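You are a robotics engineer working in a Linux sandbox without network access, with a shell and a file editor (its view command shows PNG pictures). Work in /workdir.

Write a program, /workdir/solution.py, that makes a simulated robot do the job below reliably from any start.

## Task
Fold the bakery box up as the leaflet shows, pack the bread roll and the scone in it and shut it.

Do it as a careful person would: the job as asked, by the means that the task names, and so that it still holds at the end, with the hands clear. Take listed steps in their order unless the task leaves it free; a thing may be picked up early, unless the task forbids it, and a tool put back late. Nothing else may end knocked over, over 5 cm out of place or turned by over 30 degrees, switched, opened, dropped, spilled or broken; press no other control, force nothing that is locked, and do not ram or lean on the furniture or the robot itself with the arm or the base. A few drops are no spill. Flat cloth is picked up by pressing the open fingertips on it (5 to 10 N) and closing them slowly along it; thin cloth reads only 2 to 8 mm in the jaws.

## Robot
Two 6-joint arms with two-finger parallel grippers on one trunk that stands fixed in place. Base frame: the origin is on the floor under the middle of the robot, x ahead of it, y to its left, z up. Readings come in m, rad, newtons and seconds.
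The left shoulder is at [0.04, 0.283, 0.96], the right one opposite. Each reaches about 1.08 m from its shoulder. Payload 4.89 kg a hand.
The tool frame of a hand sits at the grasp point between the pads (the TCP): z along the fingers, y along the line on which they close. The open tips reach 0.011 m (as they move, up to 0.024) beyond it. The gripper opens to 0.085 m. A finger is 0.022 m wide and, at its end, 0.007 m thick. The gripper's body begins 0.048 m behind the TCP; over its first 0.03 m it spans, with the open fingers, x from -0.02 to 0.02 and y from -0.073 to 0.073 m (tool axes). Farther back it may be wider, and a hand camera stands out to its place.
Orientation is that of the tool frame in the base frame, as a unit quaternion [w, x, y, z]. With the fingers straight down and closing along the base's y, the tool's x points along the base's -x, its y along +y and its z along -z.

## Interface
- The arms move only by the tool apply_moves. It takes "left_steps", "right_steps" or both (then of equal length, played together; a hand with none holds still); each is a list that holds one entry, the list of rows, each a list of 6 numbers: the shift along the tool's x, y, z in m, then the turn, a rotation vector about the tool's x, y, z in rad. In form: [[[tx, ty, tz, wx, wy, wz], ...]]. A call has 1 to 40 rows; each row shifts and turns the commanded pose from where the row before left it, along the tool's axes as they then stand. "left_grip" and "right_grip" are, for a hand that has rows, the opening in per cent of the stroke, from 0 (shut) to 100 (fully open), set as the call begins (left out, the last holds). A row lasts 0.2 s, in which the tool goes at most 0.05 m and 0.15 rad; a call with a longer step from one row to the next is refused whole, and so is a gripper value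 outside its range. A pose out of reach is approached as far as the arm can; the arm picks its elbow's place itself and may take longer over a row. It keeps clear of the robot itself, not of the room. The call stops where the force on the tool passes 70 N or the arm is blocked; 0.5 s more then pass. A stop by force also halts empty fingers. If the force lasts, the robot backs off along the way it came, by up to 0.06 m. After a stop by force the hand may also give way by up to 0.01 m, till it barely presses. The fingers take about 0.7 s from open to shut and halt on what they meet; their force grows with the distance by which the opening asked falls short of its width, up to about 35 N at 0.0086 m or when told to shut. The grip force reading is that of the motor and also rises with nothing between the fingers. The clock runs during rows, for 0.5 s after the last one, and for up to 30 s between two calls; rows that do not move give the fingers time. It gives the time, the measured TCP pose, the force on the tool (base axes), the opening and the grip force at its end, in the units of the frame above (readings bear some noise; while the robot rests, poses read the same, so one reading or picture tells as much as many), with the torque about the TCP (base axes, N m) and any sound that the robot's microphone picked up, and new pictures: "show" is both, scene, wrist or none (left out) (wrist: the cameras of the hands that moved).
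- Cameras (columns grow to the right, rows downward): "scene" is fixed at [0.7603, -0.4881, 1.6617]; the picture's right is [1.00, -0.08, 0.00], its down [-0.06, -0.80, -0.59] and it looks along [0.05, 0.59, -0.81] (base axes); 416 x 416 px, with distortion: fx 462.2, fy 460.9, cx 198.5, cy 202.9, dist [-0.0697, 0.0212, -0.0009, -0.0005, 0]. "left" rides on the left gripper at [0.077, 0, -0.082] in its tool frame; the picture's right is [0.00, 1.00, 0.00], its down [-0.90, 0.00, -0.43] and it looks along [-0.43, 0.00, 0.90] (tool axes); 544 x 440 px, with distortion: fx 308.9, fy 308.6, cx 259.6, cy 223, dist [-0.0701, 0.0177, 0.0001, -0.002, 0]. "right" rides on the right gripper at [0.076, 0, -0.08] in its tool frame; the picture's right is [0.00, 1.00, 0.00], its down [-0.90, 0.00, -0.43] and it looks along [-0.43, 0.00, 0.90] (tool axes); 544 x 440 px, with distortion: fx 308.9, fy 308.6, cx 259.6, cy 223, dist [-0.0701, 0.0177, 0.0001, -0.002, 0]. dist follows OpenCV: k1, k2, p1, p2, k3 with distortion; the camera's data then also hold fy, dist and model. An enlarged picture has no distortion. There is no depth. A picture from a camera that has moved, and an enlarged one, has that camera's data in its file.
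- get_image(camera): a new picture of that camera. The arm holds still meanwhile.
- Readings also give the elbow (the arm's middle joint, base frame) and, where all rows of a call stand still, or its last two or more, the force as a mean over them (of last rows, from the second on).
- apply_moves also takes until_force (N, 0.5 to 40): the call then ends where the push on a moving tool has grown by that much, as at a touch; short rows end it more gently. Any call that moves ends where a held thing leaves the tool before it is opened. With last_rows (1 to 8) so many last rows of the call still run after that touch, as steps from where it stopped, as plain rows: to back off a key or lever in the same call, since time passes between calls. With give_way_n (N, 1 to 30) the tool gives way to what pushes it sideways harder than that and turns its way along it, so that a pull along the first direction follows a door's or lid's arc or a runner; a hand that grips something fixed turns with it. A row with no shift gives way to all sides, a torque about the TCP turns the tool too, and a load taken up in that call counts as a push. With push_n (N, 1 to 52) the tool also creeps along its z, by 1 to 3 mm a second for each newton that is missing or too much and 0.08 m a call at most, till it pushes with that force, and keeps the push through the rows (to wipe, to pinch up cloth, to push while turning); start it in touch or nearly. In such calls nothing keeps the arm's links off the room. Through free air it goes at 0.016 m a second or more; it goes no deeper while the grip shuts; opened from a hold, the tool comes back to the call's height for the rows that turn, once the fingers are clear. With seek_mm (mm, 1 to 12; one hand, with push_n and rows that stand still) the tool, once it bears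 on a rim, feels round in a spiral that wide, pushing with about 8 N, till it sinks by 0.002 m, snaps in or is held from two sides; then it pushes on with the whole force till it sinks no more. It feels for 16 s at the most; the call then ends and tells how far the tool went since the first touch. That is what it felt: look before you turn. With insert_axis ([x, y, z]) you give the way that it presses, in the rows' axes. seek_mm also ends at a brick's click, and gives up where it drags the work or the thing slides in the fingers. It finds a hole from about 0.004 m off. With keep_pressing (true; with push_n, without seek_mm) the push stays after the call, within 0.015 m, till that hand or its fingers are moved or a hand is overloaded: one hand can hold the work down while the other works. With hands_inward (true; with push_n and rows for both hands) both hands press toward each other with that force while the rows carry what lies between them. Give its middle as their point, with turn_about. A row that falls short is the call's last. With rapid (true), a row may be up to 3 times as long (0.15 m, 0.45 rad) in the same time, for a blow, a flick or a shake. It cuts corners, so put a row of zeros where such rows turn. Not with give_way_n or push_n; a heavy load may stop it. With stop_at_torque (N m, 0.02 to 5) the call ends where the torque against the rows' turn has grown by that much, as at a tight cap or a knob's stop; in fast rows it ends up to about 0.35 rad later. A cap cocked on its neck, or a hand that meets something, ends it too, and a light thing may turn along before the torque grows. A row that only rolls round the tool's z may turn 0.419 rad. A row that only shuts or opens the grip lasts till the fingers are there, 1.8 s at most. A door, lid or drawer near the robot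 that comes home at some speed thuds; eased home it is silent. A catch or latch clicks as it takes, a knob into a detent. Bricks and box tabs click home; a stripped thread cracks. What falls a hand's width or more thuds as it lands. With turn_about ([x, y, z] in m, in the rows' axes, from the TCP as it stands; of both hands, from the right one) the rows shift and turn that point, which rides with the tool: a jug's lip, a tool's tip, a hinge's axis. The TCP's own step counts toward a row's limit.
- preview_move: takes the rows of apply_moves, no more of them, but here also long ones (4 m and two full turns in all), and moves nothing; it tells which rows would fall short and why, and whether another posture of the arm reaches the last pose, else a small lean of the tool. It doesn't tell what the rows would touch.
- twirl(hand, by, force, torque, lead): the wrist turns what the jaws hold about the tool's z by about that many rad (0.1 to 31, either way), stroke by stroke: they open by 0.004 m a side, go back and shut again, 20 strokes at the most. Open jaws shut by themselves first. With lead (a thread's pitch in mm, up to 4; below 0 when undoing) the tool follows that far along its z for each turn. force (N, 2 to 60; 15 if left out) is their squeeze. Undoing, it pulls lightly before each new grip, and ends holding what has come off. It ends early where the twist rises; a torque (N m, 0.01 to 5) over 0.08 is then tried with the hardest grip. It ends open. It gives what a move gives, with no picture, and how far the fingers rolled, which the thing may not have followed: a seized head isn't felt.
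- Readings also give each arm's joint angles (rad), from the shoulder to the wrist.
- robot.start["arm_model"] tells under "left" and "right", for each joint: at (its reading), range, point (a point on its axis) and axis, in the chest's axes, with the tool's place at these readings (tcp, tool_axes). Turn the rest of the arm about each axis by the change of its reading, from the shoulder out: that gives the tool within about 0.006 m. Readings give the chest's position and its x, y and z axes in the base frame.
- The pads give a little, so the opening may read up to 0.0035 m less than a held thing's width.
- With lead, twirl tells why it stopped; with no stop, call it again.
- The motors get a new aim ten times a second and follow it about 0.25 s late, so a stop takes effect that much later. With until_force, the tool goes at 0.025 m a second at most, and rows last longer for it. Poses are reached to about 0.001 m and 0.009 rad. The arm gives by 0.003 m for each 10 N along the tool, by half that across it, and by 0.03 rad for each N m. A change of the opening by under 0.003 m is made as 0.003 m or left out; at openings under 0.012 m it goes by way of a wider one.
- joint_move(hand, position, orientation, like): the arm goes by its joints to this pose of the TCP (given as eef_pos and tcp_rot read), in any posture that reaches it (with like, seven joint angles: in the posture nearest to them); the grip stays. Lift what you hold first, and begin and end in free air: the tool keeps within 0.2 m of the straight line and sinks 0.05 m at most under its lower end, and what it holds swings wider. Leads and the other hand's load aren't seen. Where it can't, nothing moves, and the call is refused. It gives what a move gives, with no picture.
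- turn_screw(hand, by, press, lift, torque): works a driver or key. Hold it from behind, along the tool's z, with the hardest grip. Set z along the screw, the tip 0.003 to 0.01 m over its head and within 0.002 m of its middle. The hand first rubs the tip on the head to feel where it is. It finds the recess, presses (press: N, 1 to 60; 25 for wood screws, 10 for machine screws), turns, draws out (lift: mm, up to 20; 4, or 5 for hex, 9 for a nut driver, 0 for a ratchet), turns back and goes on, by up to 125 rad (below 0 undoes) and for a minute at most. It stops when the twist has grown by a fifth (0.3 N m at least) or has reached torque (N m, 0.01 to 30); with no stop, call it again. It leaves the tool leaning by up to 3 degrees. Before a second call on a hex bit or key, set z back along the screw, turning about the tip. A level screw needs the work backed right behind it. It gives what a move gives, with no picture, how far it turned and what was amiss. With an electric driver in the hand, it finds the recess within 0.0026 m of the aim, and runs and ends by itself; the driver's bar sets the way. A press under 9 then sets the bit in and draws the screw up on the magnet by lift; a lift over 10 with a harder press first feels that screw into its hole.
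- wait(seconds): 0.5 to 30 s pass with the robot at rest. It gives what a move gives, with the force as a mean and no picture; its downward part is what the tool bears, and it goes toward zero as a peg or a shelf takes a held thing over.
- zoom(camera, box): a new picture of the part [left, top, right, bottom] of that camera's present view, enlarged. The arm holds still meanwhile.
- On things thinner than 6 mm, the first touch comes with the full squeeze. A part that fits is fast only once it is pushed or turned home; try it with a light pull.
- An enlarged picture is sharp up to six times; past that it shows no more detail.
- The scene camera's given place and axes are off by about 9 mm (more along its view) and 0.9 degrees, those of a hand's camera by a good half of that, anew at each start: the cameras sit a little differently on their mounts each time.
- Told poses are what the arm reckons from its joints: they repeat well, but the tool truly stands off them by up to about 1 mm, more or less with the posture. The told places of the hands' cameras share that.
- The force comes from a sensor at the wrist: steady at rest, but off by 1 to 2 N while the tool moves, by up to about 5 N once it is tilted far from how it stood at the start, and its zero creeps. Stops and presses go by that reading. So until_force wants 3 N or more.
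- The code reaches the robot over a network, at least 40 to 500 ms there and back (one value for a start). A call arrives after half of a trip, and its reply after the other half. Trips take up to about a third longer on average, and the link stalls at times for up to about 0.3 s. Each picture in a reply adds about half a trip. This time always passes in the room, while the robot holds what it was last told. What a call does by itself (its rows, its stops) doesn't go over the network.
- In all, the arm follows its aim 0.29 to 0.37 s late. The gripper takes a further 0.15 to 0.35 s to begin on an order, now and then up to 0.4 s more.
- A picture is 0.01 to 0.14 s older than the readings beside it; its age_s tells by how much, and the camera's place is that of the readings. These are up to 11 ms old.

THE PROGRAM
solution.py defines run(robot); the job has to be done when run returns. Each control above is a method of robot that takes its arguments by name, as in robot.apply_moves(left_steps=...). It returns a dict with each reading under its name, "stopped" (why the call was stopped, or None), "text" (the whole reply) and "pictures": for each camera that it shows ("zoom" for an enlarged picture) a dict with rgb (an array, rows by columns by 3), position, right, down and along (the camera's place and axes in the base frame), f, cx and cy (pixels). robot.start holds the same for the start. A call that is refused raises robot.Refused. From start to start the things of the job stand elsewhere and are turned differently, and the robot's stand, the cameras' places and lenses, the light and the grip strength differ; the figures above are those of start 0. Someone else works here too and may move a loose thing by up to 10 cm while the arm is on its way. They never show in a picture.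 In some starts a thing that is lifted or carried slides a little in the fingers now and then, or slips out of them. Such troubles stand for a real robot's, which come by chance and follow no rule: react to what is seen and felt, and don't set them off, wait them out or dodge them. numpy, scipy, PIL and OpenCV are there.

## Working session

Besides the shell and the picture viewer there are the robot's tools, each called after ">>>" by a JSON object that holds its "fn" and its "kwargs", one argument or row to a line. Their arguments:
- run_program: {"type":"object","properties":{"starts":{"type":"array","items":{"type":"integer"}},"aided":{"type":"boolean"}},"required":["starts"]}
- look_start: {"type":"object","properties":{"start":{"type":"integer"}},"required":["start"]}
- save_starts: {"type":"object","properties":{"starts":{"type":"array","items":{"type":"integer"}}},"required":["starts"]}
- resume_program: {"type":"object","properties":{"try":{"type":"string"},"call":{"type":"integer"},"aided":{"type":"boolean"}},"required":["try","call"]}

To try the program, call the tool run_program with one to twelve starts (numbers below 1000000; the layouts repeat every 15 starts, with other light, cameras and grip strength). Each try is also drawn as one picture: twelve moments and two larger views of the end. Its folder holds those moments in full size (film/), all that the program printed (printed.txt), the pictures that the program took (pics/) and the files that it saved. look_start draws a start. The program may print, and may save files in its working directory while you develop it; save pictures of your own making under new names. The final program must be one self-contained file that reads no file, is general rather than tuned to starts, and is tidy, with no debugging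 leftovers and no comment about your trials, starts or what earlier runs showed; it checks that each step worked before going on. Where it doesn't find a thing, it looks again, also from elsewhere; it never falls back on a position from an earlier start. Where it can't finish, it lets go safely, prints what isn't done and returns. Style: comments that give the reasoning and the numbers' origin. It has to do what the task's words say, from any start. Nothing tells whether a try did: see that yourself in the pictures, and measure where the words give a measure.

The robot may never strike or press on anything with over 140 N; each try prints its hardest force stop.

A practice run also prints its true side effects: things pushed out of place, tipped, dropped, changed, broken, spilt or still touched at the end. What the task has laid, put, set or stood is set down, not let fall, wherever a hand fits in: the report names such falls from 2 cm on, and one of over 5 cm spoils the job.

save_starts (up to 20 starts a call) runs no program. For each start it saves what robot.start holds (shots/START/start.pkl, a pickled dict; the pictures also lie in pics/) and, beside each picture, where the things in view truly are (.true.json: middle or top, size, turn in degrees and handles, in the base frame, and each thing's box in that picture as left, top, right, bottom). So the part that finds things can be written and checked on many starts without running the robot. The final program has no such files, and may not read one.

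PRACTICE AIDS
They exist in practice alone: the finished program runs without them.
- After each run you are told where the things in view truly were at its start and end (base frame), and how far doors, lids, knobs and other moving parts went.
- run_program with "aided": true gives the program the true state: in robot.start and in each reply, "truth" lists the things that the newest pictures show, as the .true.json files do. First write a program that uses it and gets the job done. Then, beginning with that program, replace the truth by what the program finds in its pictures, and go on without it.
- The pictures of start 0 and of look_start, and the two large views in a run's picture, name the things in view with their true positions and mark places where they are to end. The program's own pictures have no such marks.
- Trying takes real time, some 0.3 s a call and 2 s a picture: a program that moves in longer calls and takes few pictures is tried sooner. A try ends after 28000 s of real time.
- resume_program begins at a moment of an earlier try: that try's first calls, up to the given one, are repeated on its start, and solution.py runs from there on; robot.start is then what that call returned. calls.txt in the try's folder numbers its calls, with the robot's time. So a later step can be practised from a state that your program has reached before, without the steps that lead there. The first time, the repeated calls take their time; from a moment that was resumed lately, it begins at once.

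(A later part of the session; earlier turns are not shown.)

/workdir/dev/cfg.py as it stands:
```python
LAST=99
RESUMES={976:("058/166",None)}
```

```bash
cd /workdir && ls && cat mk.sh && wc -l src/*
```

```text
dev
final_058.py
final_070.py
mk.sh
pics
runs
shots
solution.py
src
start0
tools
#!/bin/bash
# ./mk.sh        -> development build (with hooks);  ./mk.sh final -> the plain program
cd /workdir
if [ "$1" = final ]; then cat src/[a-f]_*.py > solution.py; else
cat src/[a-e]_*.py > solution.py
J=$(cat src/[a-d]_*.py | wc -l); H=$(wc -l < solution.py)
echo "JOB_LINE, HOOK_LINE = $J, $H" >> solution.py
sed -e '/^exec(open(.\/workdir\/dev\/cfg.py/{r dev/cfg.py
d}' -e '/^exec(open(.\/workdir\/dev\/over.py/{r dev/over.py
d}' dev/hooks.py >> solution.py; fi
python3 -c "import solution" && echo built
  182 src/a_geometry.py
  181 src/b_robot.py
  346 src/c_vision.py
  222 src/d_poses.py
  849 src/e_job.py
   10 src/f_run.py
 1790 total
```

```bash
cd /workdir && cat src/e_*.py src/f_*.py
```

```text
# ---------------------------------------------------------------------- the job

class Job:
    def __init__(self, robot):
        self.hands = Hands(robot)
        self.mounts = {hand: np.eye(4) for hand in NAME}  # true camera poses against the told ones
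        self.angles = {}     # the creases, as last seen or expected
        self.edge = None     # the table's front edge, and the view that it is taken from
        self.edge_view = None
        self.walls = []      # planes that the arms keep behind
        self.pastries = []   # where those that aren't packed were last seen, in the base frame
        self.packed = []     # where the others lie, in the box's frame
        self.carrier = None  # the hand that holds a pastry
        self.clicked = set()  # the sides whose tabs have gone home
        self.closings = Counter()  # how often each side has been pinched shut
        self.table_felt = False
        self.rim_force = 0   # with which a hand took hold of the box's rim
        self.lead = RIGHT    # the hand that takes the first part in a stage
        self.stand = None    # the blank's place for folding, in the edge's frame
        self.berth = None    # the box's place for packing and shutting

    @property
    def box(self):
        return self.hands.frame

    def strain(self, hand, T):
        return self.hands.arm[hand].strain(T, self.walls)

    # ------------------------------------------------------------------ looking

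    def picture(self, hand):
        reply = self.hands.note(self.hands.robot.get_image(camera=NAME[hand]))
        return View(reply['pictures'][NAME[hand]], self.hands.opening(hand), self.mounts[hand])

    def look(self, hand, target, distance, headings, slants=(0, 10, 20, 30, 45), height=220):
        """A picture of a point of the base frame, from the first of these
        directions that the arm takes comfortably."""
        poses = [eye(target, distance, heading, slant) for slant in slants for heading in headings]
        best = min(range(len(poses)), key=lambda i: self.strain(hand, poses[i]) + 0.5 * i / len(poses))
        self.hands.reach(hand, inv(self.box) @ poses[best], height, grip=85)
        self.hands.grip(hand, 85)
        return self.picture(hand)

    def look_at_box(self, hand, distance=340, turn=0, slants=(8, 18, 30, 40), aim=(0, 30, 0)):
        self.park(-hand)
        heading = yaw_of(self.box) + 90 + turn
        return self.look(hand, carry(self.box, aim), distance, (heading, heading + hand * 30), slants)

    def park(self, hand):
        """Out of the way, beside the box and above the open lid's wings."""
        x, y, z = self.box[:3, 3]
        spots = [pose((np.clip(x - 80, 440, 540), y - hand * aside, z + 250), axes(-Z, -X)) for aside in (340, 300, 260)]
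        spot = min(spots, key=lambda spot: self.strain(hand, spot))
        if gap(spot, self.hands.told[hand])[0] > 60:
            self.hands.reach(hand, inv(self.box) @ spot, 220, grip=85)

    def survey(self):
        """Find the blank, the table and the pastries."""
        hands = self.hands
        # The hands start some 0.3 m above the work; from 0.15 m higher a camera takes in half the table.
        level = np.mean([hands.told[hand][2, 3] for hand in NAME]) - 280
        for ahead in (650, 800, 500):
            hands.frame = flat_pose(ahead, 0, level, 0)
            views = [self.look(hand, np.array([ahead, -hand * 230, level]), 500, (0,), (10, 20, 30), 350)
                     for hand in NAME]
            score, box = max((search_card([view], {}, shift(hands.frame, z=z), 400, range(0, 360, 6))
                              for view in views for z in range(-100, 101, 25)), key=lambda found: found[0])
            if score > 0.33:
                break
        else:
            raise Trouble('the blank is nowhere to be seen')
        hands.frame, _ = fit(views, lambda x: (box @ flat_pose(*x), {}), np.array([20, 20, 30, 5]), WIDE_SPANS)
        self.find_table(views)
        self.search_pastries()

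    def find_table(self, views):
        """Its front edge: roughly from the first views, then from right above it."""
        centre = self.box[:3, 3]
        edges = [find_edge(view, centre) for view in views] + [flat_pose(*centre - x * X, -90) for x in (150, 280)]
        self.walls = []
        for rough in [edge for edge in edges if edge is not None]:
            target = carry(rough, (carry(inv(rough), centre)[0], 120, 0))
            hand = LEFT if target[1] > 0 else RIGHT
            self.park(-hand)
            view = self.look(hand, target, 400, yaw_of(rough) + 90 + np.array([0, 30, -30, 60, -60]), (8, 13))
            self.edge, self.edge_view = find_edge(view, centre), view
            if self.edge is not None and carry(inv(self.edge), view.camera[:3, 3])[1] > 0:
                break
        else:
            raise Trouble("the table's edge is not to be seen")
        # A wall may stand at either end of the table, unless the robot itself is there.
        for side, end in zip((LEFT, RIGHT), table_ends(views + [view], self.edge)):
            normal = side * self.edge[:3, 0]
            offset = normal @ carry(self.edge, end * X)
            if offset > normal @ self.hands.arm[side].points[0] + 100:
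                self.walls.append((normal, offset))

    def search_pastries(self):
        """Their rough places; the table is searched till both are accounted for."""
        middle = carry(inv(self.edge), self.box[:3, 3])[0]
        spots = [(RIGHT, 330, 220), (LEFT, -330, 220), (RIGHT, 200, 380), (LEFT, -200, 380), (RIGHT, 150, 100)]
        for hand, along, depth in spots:
            target = carry(self.edge, (middle + along, depth, 30))
            self.park(-hand)
            view = self.look(hand, target, 420, (yaw_of(self.edge) + 90, 0), (10, 25, 35, 45))
            for place in find_pastries(view, target, 330):
                on_table = 10 < carry(inv(self.edge), place)[1] < 500
                known = self.pastries + [carry(self.box, spot) for spot in self.packed]
                if on_table and len(known) < 2 and all(np.linalg.norm(place - other) > 45 for other in known):
                    self.pastries.append(place)
            if len(self.pastries + self.packed) == 2:
                return
        raise Trouble('the two pastries are not to be seen')

    def locate(self, view, moved=()):
        """Take the box's pose and its creases' angles from a view, if it shows them."""
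        square = [name for side in self.clicked for name in ('front', 'back', ('front ear', side), ('back ear', side),
                                                             ('top', side), ('inner', side))]
        guesses = [{**self.angles, **dict.fromkeys(square, 89.5)}]
        if 'lid' in moved and self.bent('lid', 70):  # a lid whose flap has missed springs back to 55 degrees
            guesses.append({**guesses[0], 'lid': 55, 'flap': 50})

        def readings(box, guess):
            return [read_box(view, start, guess, moved, square) for start in likely_poses(view, box, guess)]

        found = [reading for guess in guesses for reading in readings(self.box, guess)]
        if max(share for *_, share in found) < 0.78:  # it may be further off than that search reaches
            for guess in guesses:
                score, rough = search_card([view], guess, self.box, 130, range(-60, 61, 4))
                found += readings(rough, guess)
                # A flat blank's silhouette is proof enough, which helps till the cameras are calibrated.
                if not guess and score > 0.33:
                    found.append((rough, guess, 0.58))
        box, angles, share = max(found, key=lambda reading: reading[2])
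        # A shut box has so plain an outline that a half open one bears out 0.7 of it.
        if share < (0.78 if angles.get('lid', 0) > 70 else 0.58):
            return False
        self.hands.frame, self.angles = box, angles
        return True

    def check(self, hand, *moved):
        """Look at the box after the creases `moved` were worked on. Where it isn't made out,
        or one of them seems to have failed, a view from elsewhere decides."""
        expected, view = self.angles, self.look_at_box(hand)
        located = self.locate(view, moved)
        if located and all(abs(self.angles[name] - expected[name]) < 15 for name in moved if name in expected):
            return view
        first, self.angles = self.angles, expected
        for hand, distance, turn in ((hand, 380, hand * 40), (-hand, 440, 0)):
            other = self.look_at_box(hand, distance, turn, (25, 35, 15))
            if self.locate(other, moved):
                return other
        if not located:
            raise Trouble('the box is not to be made out')
        self.angles = first
        return view

    def calibrate(self):
        """The cameras sit some 5 mm and 0.5 degrees off their told poses, which is 10 mm on
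        the table. Views of the flat blank from three sides only agree once that is undone."""
        views = {}
        for hand in (LEFT, RIGHT):
            views[hand] = []
            for turn, distance in ((-65, 400), (65, 400), (0, 330)):
                views[hand].append(self.look_at_box(hand, distance, turn, (5, 15, 25, 35), (0, 70, 0)))
        self.locate(views[RIGHT][-1])
        box = self.box

        def model(x):
            for hand, error in zip(NAME, x[3:].reshape(2, 6)):
                self.mounts[hand][:] = pose(error[:3], cv2.Rodrigues(error[3:] * DEG)[0])
            return box @ flat_pose(x[0], x[1], 0, x[2]), {}

        scales = np.array([15, 15, 2] + [5, 5, 5, 0.6, 0.6, 0.6] * 2)
        self.hands.frame, _ = fit(views[LEFT] + views[RIGHT], model, scales, WIDE_SPANS)
        edge = find_edge(self.edge_view, self.box[:3, 3])
        if edge is not None:
            self.edge = edge

    # ----------------------------------------------------------- moving the box

    def room(self, box):
        """How far the card keeps from the pastries' board, whose corners lie 75 mm from them."""
        points = rim(box, self.angles)[:, None, :2]
        return np.linalg.norm(points - np.array(self.pastries)[:, :2], axis=2).min() - 75

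    def choose_place(self, reach, leads, stands):
        """Where the arms take a stage's poses best: the place in the edge's frame, with
        one of the given (depth, turn), and which hand is to lead."""
        here = carry(inv(self.edge), self.box[:3, 3])[0]
        poses = {lead: reach(lead) for lead in leads}

        def cost(choice):
            box = self.edge @ choice[0]
            distance, turn = gap(box, self.box)
            return (sum(self.strain(hand, box @ T) for hand, T in poses[choice[1]])
                    + max(0, 1 - self.room(box) / 40) ** 2 + distance / 2000 + turn / 200)

        def best(middle, offsets):
            return min(((flat_pose(middle + along, depth, 0, turn), lead)
                        for along in offsets for depth, turn in stands for lead in leads), key=cost)

        return best(best(here, range(-180, 181, 90))[0][0, 3], (0, -25, 25, -50, 50))

    def drag_path(self, goal):
        """Poses of the box on its way to the goal: by way of a point that keeps it off
        the board, and without swinging it further back, where the leaflet stands."""
        def depth(box):
            return carry(inv(self.edge), rim(box, self.angles))[:, 1].max()

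        def leg(start, end):
            # Two fingertips turn the box only while it slides, by a degree in 4 mm. Where
            # the way is too short for that, they go round small circles as well.
            distance, angle = gap(start, end)
            laps = np.ceil(4 * angle / (2 * np.pi * 12)) if distance < 4 * angle - 4 else 0
            return [pose(self.edge[:3, :3] @ (12 * Y - rot(Z, 360 * laps * t) @ (12 * Y))) @ blend(start, end, t)
                    for t in np.linspace(0, 1, int(10 * laps or 6) + 1)[1:]]

        room, limit = min(15, self.room(self.box), self.room(goal)), max(depth(self.box), depth(goal))

        def cost(way):
            return (max(room - self.room(box) for box in way) + max(depth(box) - limit for box in way) / 2
                    + sum(gap(*step)[0] for step in zip([self.box] + way, way)) / 50)

        vias = [pose(blend(self.box, goal, moved)[:3, 3] + aside * self.edge[:3, 0],
                     blend(self.box, goal, turned)[:3, :3])
                for moved in (0.5, 0, 1) for turned in (0.5, 0, 1) for aside in (0, -50, 50)]
        return min([leg(self.box, goal)] + [leg(self.box, via) + leg(via, goal) for via in vias], key=cost)

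    def drag(self, goal):
        """Two fingertips press on the floor with about 15 N, which holds better
        on card than card does on the table, and slide the box."""
        hands, flat = self.hands, not self.angles
        opening, spot = (76, 10 * Y) if flat else (56, -8 * Y)
        # The tips lose about 6 % of the way and a quarter of the turn by slipping.
        wanted = inv(self.box) @ goal
        beyond = flat_pose(*1.06 * wanted[:3, 3], 1.3 * yaw_of(wanted) + np.clip(yaw_of(wanted), -0.7, 0.7))
        moves = [inv(self.box) @ box for box in self.drag_path(self.box @ beyond)]
        grips = [(hand, tip(spot + CARD * Z, rot(Z, turn) @ DOWN, opening))
                 for turn in ((0, 180) if flat else (0,)) for hand in (RIGHT, LEFT)]
        hand, press = min(grips, key=lambda grip: round(sum(
            self.strain(grip[0], shift(self.box @ move @ grip[1], z=z))
            for move in (np.eye(4), moves[len(moves) // 2], moves[-1]) for z in (0, 140)), 1))
        self.park(-hand)
        hands.reach(hand, shift(press, z=90), 150, grip=opening)
        if not self.table_felt:
            self.feel_table(hand, press)
        press = shift(press, z=-6)
        hands.go(hand, shift(press, z=12), step=25)
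        hands.go(hand, press, step=5, rest=1)
        hands.go(hand, *[move @ press for move in moves], step=10, turn=2.5, rest=1)
        hands.go(hand, shift(moves[-1] @ press, z=20), step=10)
        hands.frame = self.box @ wanted
        return hand

    def feel_down(self, hand, start, depth):
        """Lower the hand till it touches. Returns the tool's pose at which the touch begins."""
        hands = self.hands
        hands.go(hand, start, step=25, rest=3)
        free = hands.force(hand)[2]
        if hands.go(hand, shift(start, z=-depth), step=2.5, until=3):
            return None
        hands.go(hand, shift(hands.aim(hand), z=-1), rest=3)
        return shift(hands.at(hand), z=(hands.force(hand)[2] - free) / 30)

    def feel_table(self, hand, press):
        touched = self.feel_down(hand, shift(press, z=25), 55)
        if touched is None:
            raise Trouble('the table is not where it was seen')
        error = touched[2, 3] - press[2, 3]
        self.hands.frame, self.edge = shift(self.box, z=error), shift(self.edge, z=error)
        self.pastries = [place + error * Z for place in self.pastries]
        self.table_felt = True
< truncated lines 276-567 >
...p=10)
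        # The roll is 57 mm across and the scone 52. A squeeze of 5 mm holds them, one of 9 mm
        # spoils them. The jaws move by 3 mm at the least, and only the roll resists the first two steps.
        hands.grip(hand, 60)
        if self.nip(hand, 53.9) + self.nip(hand, 50.8) < 1:
            self.nip(hand, 47.7)
        return True

    def nip(self, hand, opening):
        """Close the jaws to `opening` and return their force there."""
        self.hands.grip(hand, opening, carrying=True)
        return self.steady_squeeze(hand)

    def steady_squeeze(self, hand):
        forces = []
        for _ in range(4):
            self.hands.wait(0.5)
            forces.append(self.hands.squeeze(hand))
        return np.mean(forces[1:])  # on a thing that they touch, the jaws may first open and close anew

    def convey(self, hand, goal, step):
        """Move with a pastry; False if it leaves the fingers. The robot also stops when it only
        slides a little, but then the jaws still press with 0.5 N or more, and empty ones with 0.1."""
        for _ in range(4):
            if self.hands.travel(hand, goal, step=step, carrying=True):
                return True
            if self.steady_squeeze(hand) < 0.3:
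                break
        return False

    def bring_over(self, hand, spot):
        """Carry the pastry low to the box's side, and from there over the wall to `spot`.
        Returns False if it leaves the fingers on the way."""
        hands, (*_, turn) = self.hands, spot
        place, *others = carry(inv(self.box), self.pastries)
        gate = np.array([hand * 190, 20])  # beside the box and in front of the lid's wing
        passes_other = any((other - place)[:2] @ (gate - place[:2]) > 0 for other in others)
        height, path = (70 if passes_other else 36), []
        lifted = shift(hands.aim(hand), z=height - tips_height(hands.aim(hand)))
        if abs(place[0]) < 190 and place[1] > 55:
            path.append(shift(lifted, gate[0] - place[0]))
        if abs(place[0]) >= 190 or place[1] > 55:
            path.append(holding(gate, height, turn))
        path += [shift((path or [lifted])[-1], z=OVER_WALL - height), holding(spot, OVER_WALL, turn)]
        return (self.convey(hand, lifted, 5) and self.steady_squeeze(hand) > 0.25
                and all(self.convey(hand, goal, 20) for goal in path))

    def set_down(self, hand):
        """Lower the pastry as far as the knuckles let it, and open the fingers a little."""
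        hands = self.hands
        standing = shift(hands.aim(hand), z=SET_HEIGHT - tips_height(hands.aim(hand)))
        hands.go(hand, standing, step=4, until=3, carrying=True)
        hands.grip(hand, 60)
        self.carrier = None

    def packer(self):
        """The hand on whose side the next pastry lies."""
        return LEFT if self.pastries and carry(inv(self.box), self.pastries[0])[0] < -60 else RIGHT

    def pack(self):
        """Carry the nearest pastry into the box, and see what then lies in there."""
        hands, spot = self.hands, self.free_spot()
        if not self.pastries:
            self.search_pastries()
        self.pastries.sort(key=lambda place: np.linalg.norm(place - self.box[:3, 3]))
        hand, fallen = self.packer(), False
        self.park(-hand)
        self.park(hand)  # the straight way from over the box would meet the lid
        if self.pick(hand):
            self.carrier = hand
            fallen = not self.bring_over(hand, spot)
            self.set_down(hand)  # even jaws that feel empty only open once they are down
            self.pastries = self.pastries[1:] + [np.r_[hands.measured(hand)[:2, 3], self.box[2, 3] + 22]]
        hands.go(hand, shift(hands.aim(hand), z=max(0, 90 - tips_height(hands.aim(hand)))), step=15)
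        seen = list(filter(inside, self.pastries_in(self.check(hand), 20 * Z, 80)))[:2]
        # One that has fallen into the box is taken up again and set down properly.
        astray = [place for place in seen if fallen and all(np.linalg.norm(place - other) > 30 for other in self.packed)]
        self.packed = [place for place in seen if not any(place is other for other in astray)]
        outside = [place for place in self.pastries if not inside(carry(inv(self.box), place))]
        self.pastries = ([carry(self.box, place) for place in astray] + outside)[:2 - len(self.packed)]

    # ---------------------------------------------------------- shutting the lid

    def hold_lid(self, hand, outward):
        """The open fingers come down over the lid, which leans back, draw it upright
        and pinch it 20 mm below the flap's crease."""
        hands = self.hands

        def at(height, y):
            return astride_lid(hand, height, y, outward)

        hands.reach(hand, at(155, 35), 225, grip=80)
        hands.go(hand, at(120, 35), at(105, 25), step=25)
        hands.go(hand, at(105, -8), at(80, -8), grip=22, step=12)
        self.angles.update(LID_UP)
        hands.go(hand, at(80, 0), grip=0, rest=3)

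    def fold_wing(self, hand):
        hands = self.hands
        self.park(hand)
        self.hold_lid(-hand, 25 if hand == self.lead else 0)
        entry = push(hand, 'wing', 0, LID_UP, clear=14)
        hands.reach(hand, shift(entry, hand * 40), 190, grip=0)
        hands.go(hand, entry, push(hand, 'wing', 0, LID_UP))
        self.swing(hand, 'wing', 0, 163, lambda angle: LID_UP)
        hands.wait(5)
        self.swing(hand, 'wing', 163, 70, lambda angle: LID_UP)
        self.angles['wing', hand] = 95
        hands.go(hand, back_off(hands.aim(hand), 70))
        hands.grip(-hand, 40)
        self.angles.update(lid=-11)
        hands.go(-hand, shift(hands.aim(-hand), z=80), step=25)
        self.check(-hand, 'lid', ('wing', hand))

    def hold_rim(self, hand, overlap=7):
        """Hold the box down by a side wall, with about 15 N."""
        self.hands.reach(hand, shift(on_rim(hand, 30, overlap), hand * 25), 0, grip=RIM_OPENING)
        self.hands.go(hand, on_rim(hand, 4, overlap), step=15)
        self.hands.go(hand, on_rim(hand, -8, overlap), step=4, rest=1)
        self.rim_force = self.hands.force(hand)[2]
        self.assure_hold(hand)

    def assure_hold(self, hand):
        """Tips that miss the rim or slide down off it lose their force."""
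        if self.hands.force(hand)[2] < max(5, 0.65 * self.rim_force):
            raise Trouble(f'the {NAME[hand]} hand has no hold on the box')

    def leave_rim(self, hand):
        self.hands.go(hand, back_off(self.hands.aim(hand), 60), step=10)

    def fold_flap(self):
        """The hand that holds the lid slides up onto the flap and turns it over. It is left
        at about 55 degrees: its spring against the front wall is what will keep the lid shut."""
        hands, hand = self.hands, self.lead
        self.park(-hand)
        self.hold_lid(hand, 0)
        self.hold_rim(-hand, 10)
        hands.grip(hand, 6)
        hands.go(hand, astride_flap(hand, 0, 0), step=15)
        hands.go(hand, *[astride_flap(hand, -30 * t, 112 * t) for t in np.linspace(0, 1, 15)], rest=1)
        hands.wait(4)
        self.angles.update(flap=58, lid=-8)
        # Turning the fingers back with the flap would lift the box, so they open wide instead.
        hands.go(hand, back_off(hands.aim(hand), 12), grip=80, step=4, rest=3)
        hands.go(hand, back_off(hands.aim(hand), 50))
        self.leave_rim(-hand)
        self.check(hand, 'lid', 'flap')

    def lid_down(self):
        """Left to itself the lid leans back; only a tuck brings it forward."""
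        return self.bent('lid', 18)

    def reopen(self, hand):
        """After a tuck that has missed, the lid stays half shut and has lost the spring
        that the next tuck bends the flap against. Bending it backward restores that."""
        hands = self.hands
        start = shift(before_flap(hand, self.angles['lid']), y=-20)
        hands.reach(hand, shift(start, z=60), 220, grip=0)
        self.hold_rim(-hand)
        hands.go(hand, start)
        hands.go(hand, *[before_flap(hand, lid) for lid in np.linspace(self.angles['lid'], -40, 16)], step=10)
        hands.wait(12)
        hands.go(hand, *[before_flap(hand, lid) for lid in np.linspace(-40, 30, 8)], step=15)
        self.angles.update(lid=10, flap=50)
        hands.go(hand, shift(hands.aim(hand), 0, -15, 60))
        self.leave_rim(-hand)
        self.check(hand, 'lid', 'flap')
        if self.lid_down():
            raise Trouble('the lid is still half shut')

    def tuck(self, hand):
        """The front finger wipes the lid forward, slides over its crease and bends the flap to 120
        degrees. At 103 that would land on the front wall, and 1 mm in the box's place makes 2 degrees.
        Both fingers take lid and flap down till that is 14 mm in, then the front one lets go."""
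        hands = self.hands
        hands.reach(hand, wiping(hand, 102, 215), 215, grip=TUCK_OPENING)
        self.hold_rim(-hand)
        hands.go(hand, wiping(hand, 102, 132))
        wipe = [[wiping(hand, y, z)] for y, z in ((60, 134), (40, 133), (20, 132), (2, 129), (-15, 126))]
        angles = np.r_[np.linspace((46, 60), (50, 120), 8), np.linspace((53, 120), (71, 120), 6)]
        stroke = [on_flap(hand, lid, flap) for lid, flap in angles]
        # Without the hold, the wipe would drag the box toward the table's edge. So it goes by short legs.
        for leg in wipe + [[on_flap(hand, 46, 60)], stroke]:
            if not hands.go(hand, *leg, step=8 if leg is stroke else 10, carrying=True):
                raise Trouble('the box slips')
            self.assure_hold(-hand)
        if hands.squeeze(hand) > 7:  # the creases alone load the jaws with 2.5 N at the most
            raise Trouble('the flap has landed on the front wall')
        hands.go(hand, on_lid(hand, 72, 48, 10), on_lid(hand, 76, 43, 5), on_lid(hand, 82, 35, 2), step=6)
        self.leave_rim(-hand)  # before the wing's crease comes down beside its tips

    def shut(self):
        hands, hand = self.hands, self.lead
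        if self.bent('lid', 68):  # the flap is in, or the lid wouldn't stay there
            hands.reach(hand, on_lid(hand, 65, 43, 6), 215, grip=TUCK_OPENING)
        else:
            if self.lid_down():
                self.reopen(hand)
            self.tuck(hand)
        hands.go(hand, on_lid(hand, 82, 35, 2), on_lid(hand, 90, 28, -1), step=6, rest=1)
        # The longer the lid's crease is held, the less it springs.
        hands.go(hand, shift(hands.aim(hand), z=-3), rest=1)
        hands.wait(12)
        self.angles.update(lid=90, flap=90)
        hands.go(hand, shift(hands.aim(hand), z=40), step=5, rest=3)
        self.check(hand, 'lid', 'flap')
        self.park(hand)

    def move_in(self):
        stands = [(75, 0), (100, 0)] + [(depth, side * turn) for depth, turn in ((85, 22), (92, 30), (120, 30))
                                        for side in NAME]
        self.berth, self.lead = self.choose_place(partial(lid_reach, self.packer()), (RIGHT, LEFT), stands)
        self.bring_to(self.berth, 22, 18)

    def at_berth(self):
        return self.berth is not None and self.lies_at(self.berth, 45, 45)

    def plan(self):
        """The steps in the leaflet's order: what each is to achieve, whether that is so
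        by what was last seen, and how it is done. A step that has come undone, such as
        an ear that has sprung back, is thereby taken up again."""
        lead, body = self.lead, self.locked(LEFT) and self.locked(RIGHT)
        flap = self.bent('flap', 33) or self.lid_down()
        steps = [('find the blank and the pastries', self.edge is not None and self.pastries + self.packed, self.survey),
                 ("draw the blank to the table's edge", body or self.berth is not None or self.at_edge(), self.set_up),
                 ('fold the back wall up', self.bent('back', 62), self.back_wall),
                 ('fold the front wall up', self.bent('front', 62), self.front_wall)]
        steps += [(f'fold the {NAME[side]} ears in', self.bent(('outer', side), 20) or all(
            self.bent(ear, 72) for ear in EARS if ear[1] == side), partial(self.fold_ears, side)) for side in (lead, -lead)]
        steps += [(f'lock the {NAME[side]} side wall', self.locked(side), partial(self.fold_side, side))
                  for side in (-lead, lead)]
        return steps + [
            ('slide the box back onto the table', self.packed or self.at_berth(), self.move_in),
            ('pack one pastry', len(self.packed) > 0, self.pack),
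            ('pack the other pastry', len(self.packed) > 1, self.pack),
            *[(f"fold the lid's {NAME[side]} wing in", self.bent(('wing', side), 86) or flap,
               partial(self.fold_wing, side)) for side in (lead, -lead)],
            ('fold the tuck flap in', flap, self.fold_flap),
            ('shut the lid', self.bent('lid', 85), self.shut)]

    def retreat(self):
        """Let go of everything, draw the hands back along their fingers and raise them."""
        hands = self.hands
        for hand in sorted(NAME, key=lambda hand: hands.force(hand)[2]):  # the one that holds the box down goes last
            try:
                if self.carrier == hand:
                    self.set_down(hand)
                hands.grip(hand, min(85, hands.opening(hand) + 12))
                if hands.aim(hand)[2, 3] < 215:
                    hands.go(hand, back_off(hands.aim(hand), 50), step=10)
                    hands.rise(hand, 215)
            except (Trouble, hands.robot.Refused) as trouble:
                print(f'The {NAME[hand]} hand is not clear: {trouble}')

    def attempt(self, what, action):
        """Run a step; True if it runs to its end."""
        try:
            action()
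            return True
        except Exception as trouble:  # whatever has gone wrong, the hands are to let go
            print(f'Trouble at "{what}": {trouble}')
            self.retreat()
            return False

    def take_stock(self):
        if self.edge is not None:
            self.check(self.lead, *self.angles)

    def work(self):
        """Take up the first step that isn't done, till there is none or one has had
        its ten tries. Returns what is left to do."""
        def to_do():
            return [(what, action) for what, done, action in self.plan() if not done]

        tries, left = Counter(), to_do()
        while left and tries[left[0][0]] < 10:
            what, action = left[0]
            tries[what] += 1
            # After a step that broke off, nothing about the box is known till it has been seen.
            if not any(self.attempt(what, action) for action in (action, self.take_stock, self.take_stock)):
                break
            left = to_do()
        return [what for what, _ in left]


def run(robot):
    job = Job(robot)
    left = job.work()
    if left:
        job.retreat()
        print('Not done: ' + '; '.join(left) + '.')
    else:
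        print('The box is folded, packed and shut.')
```

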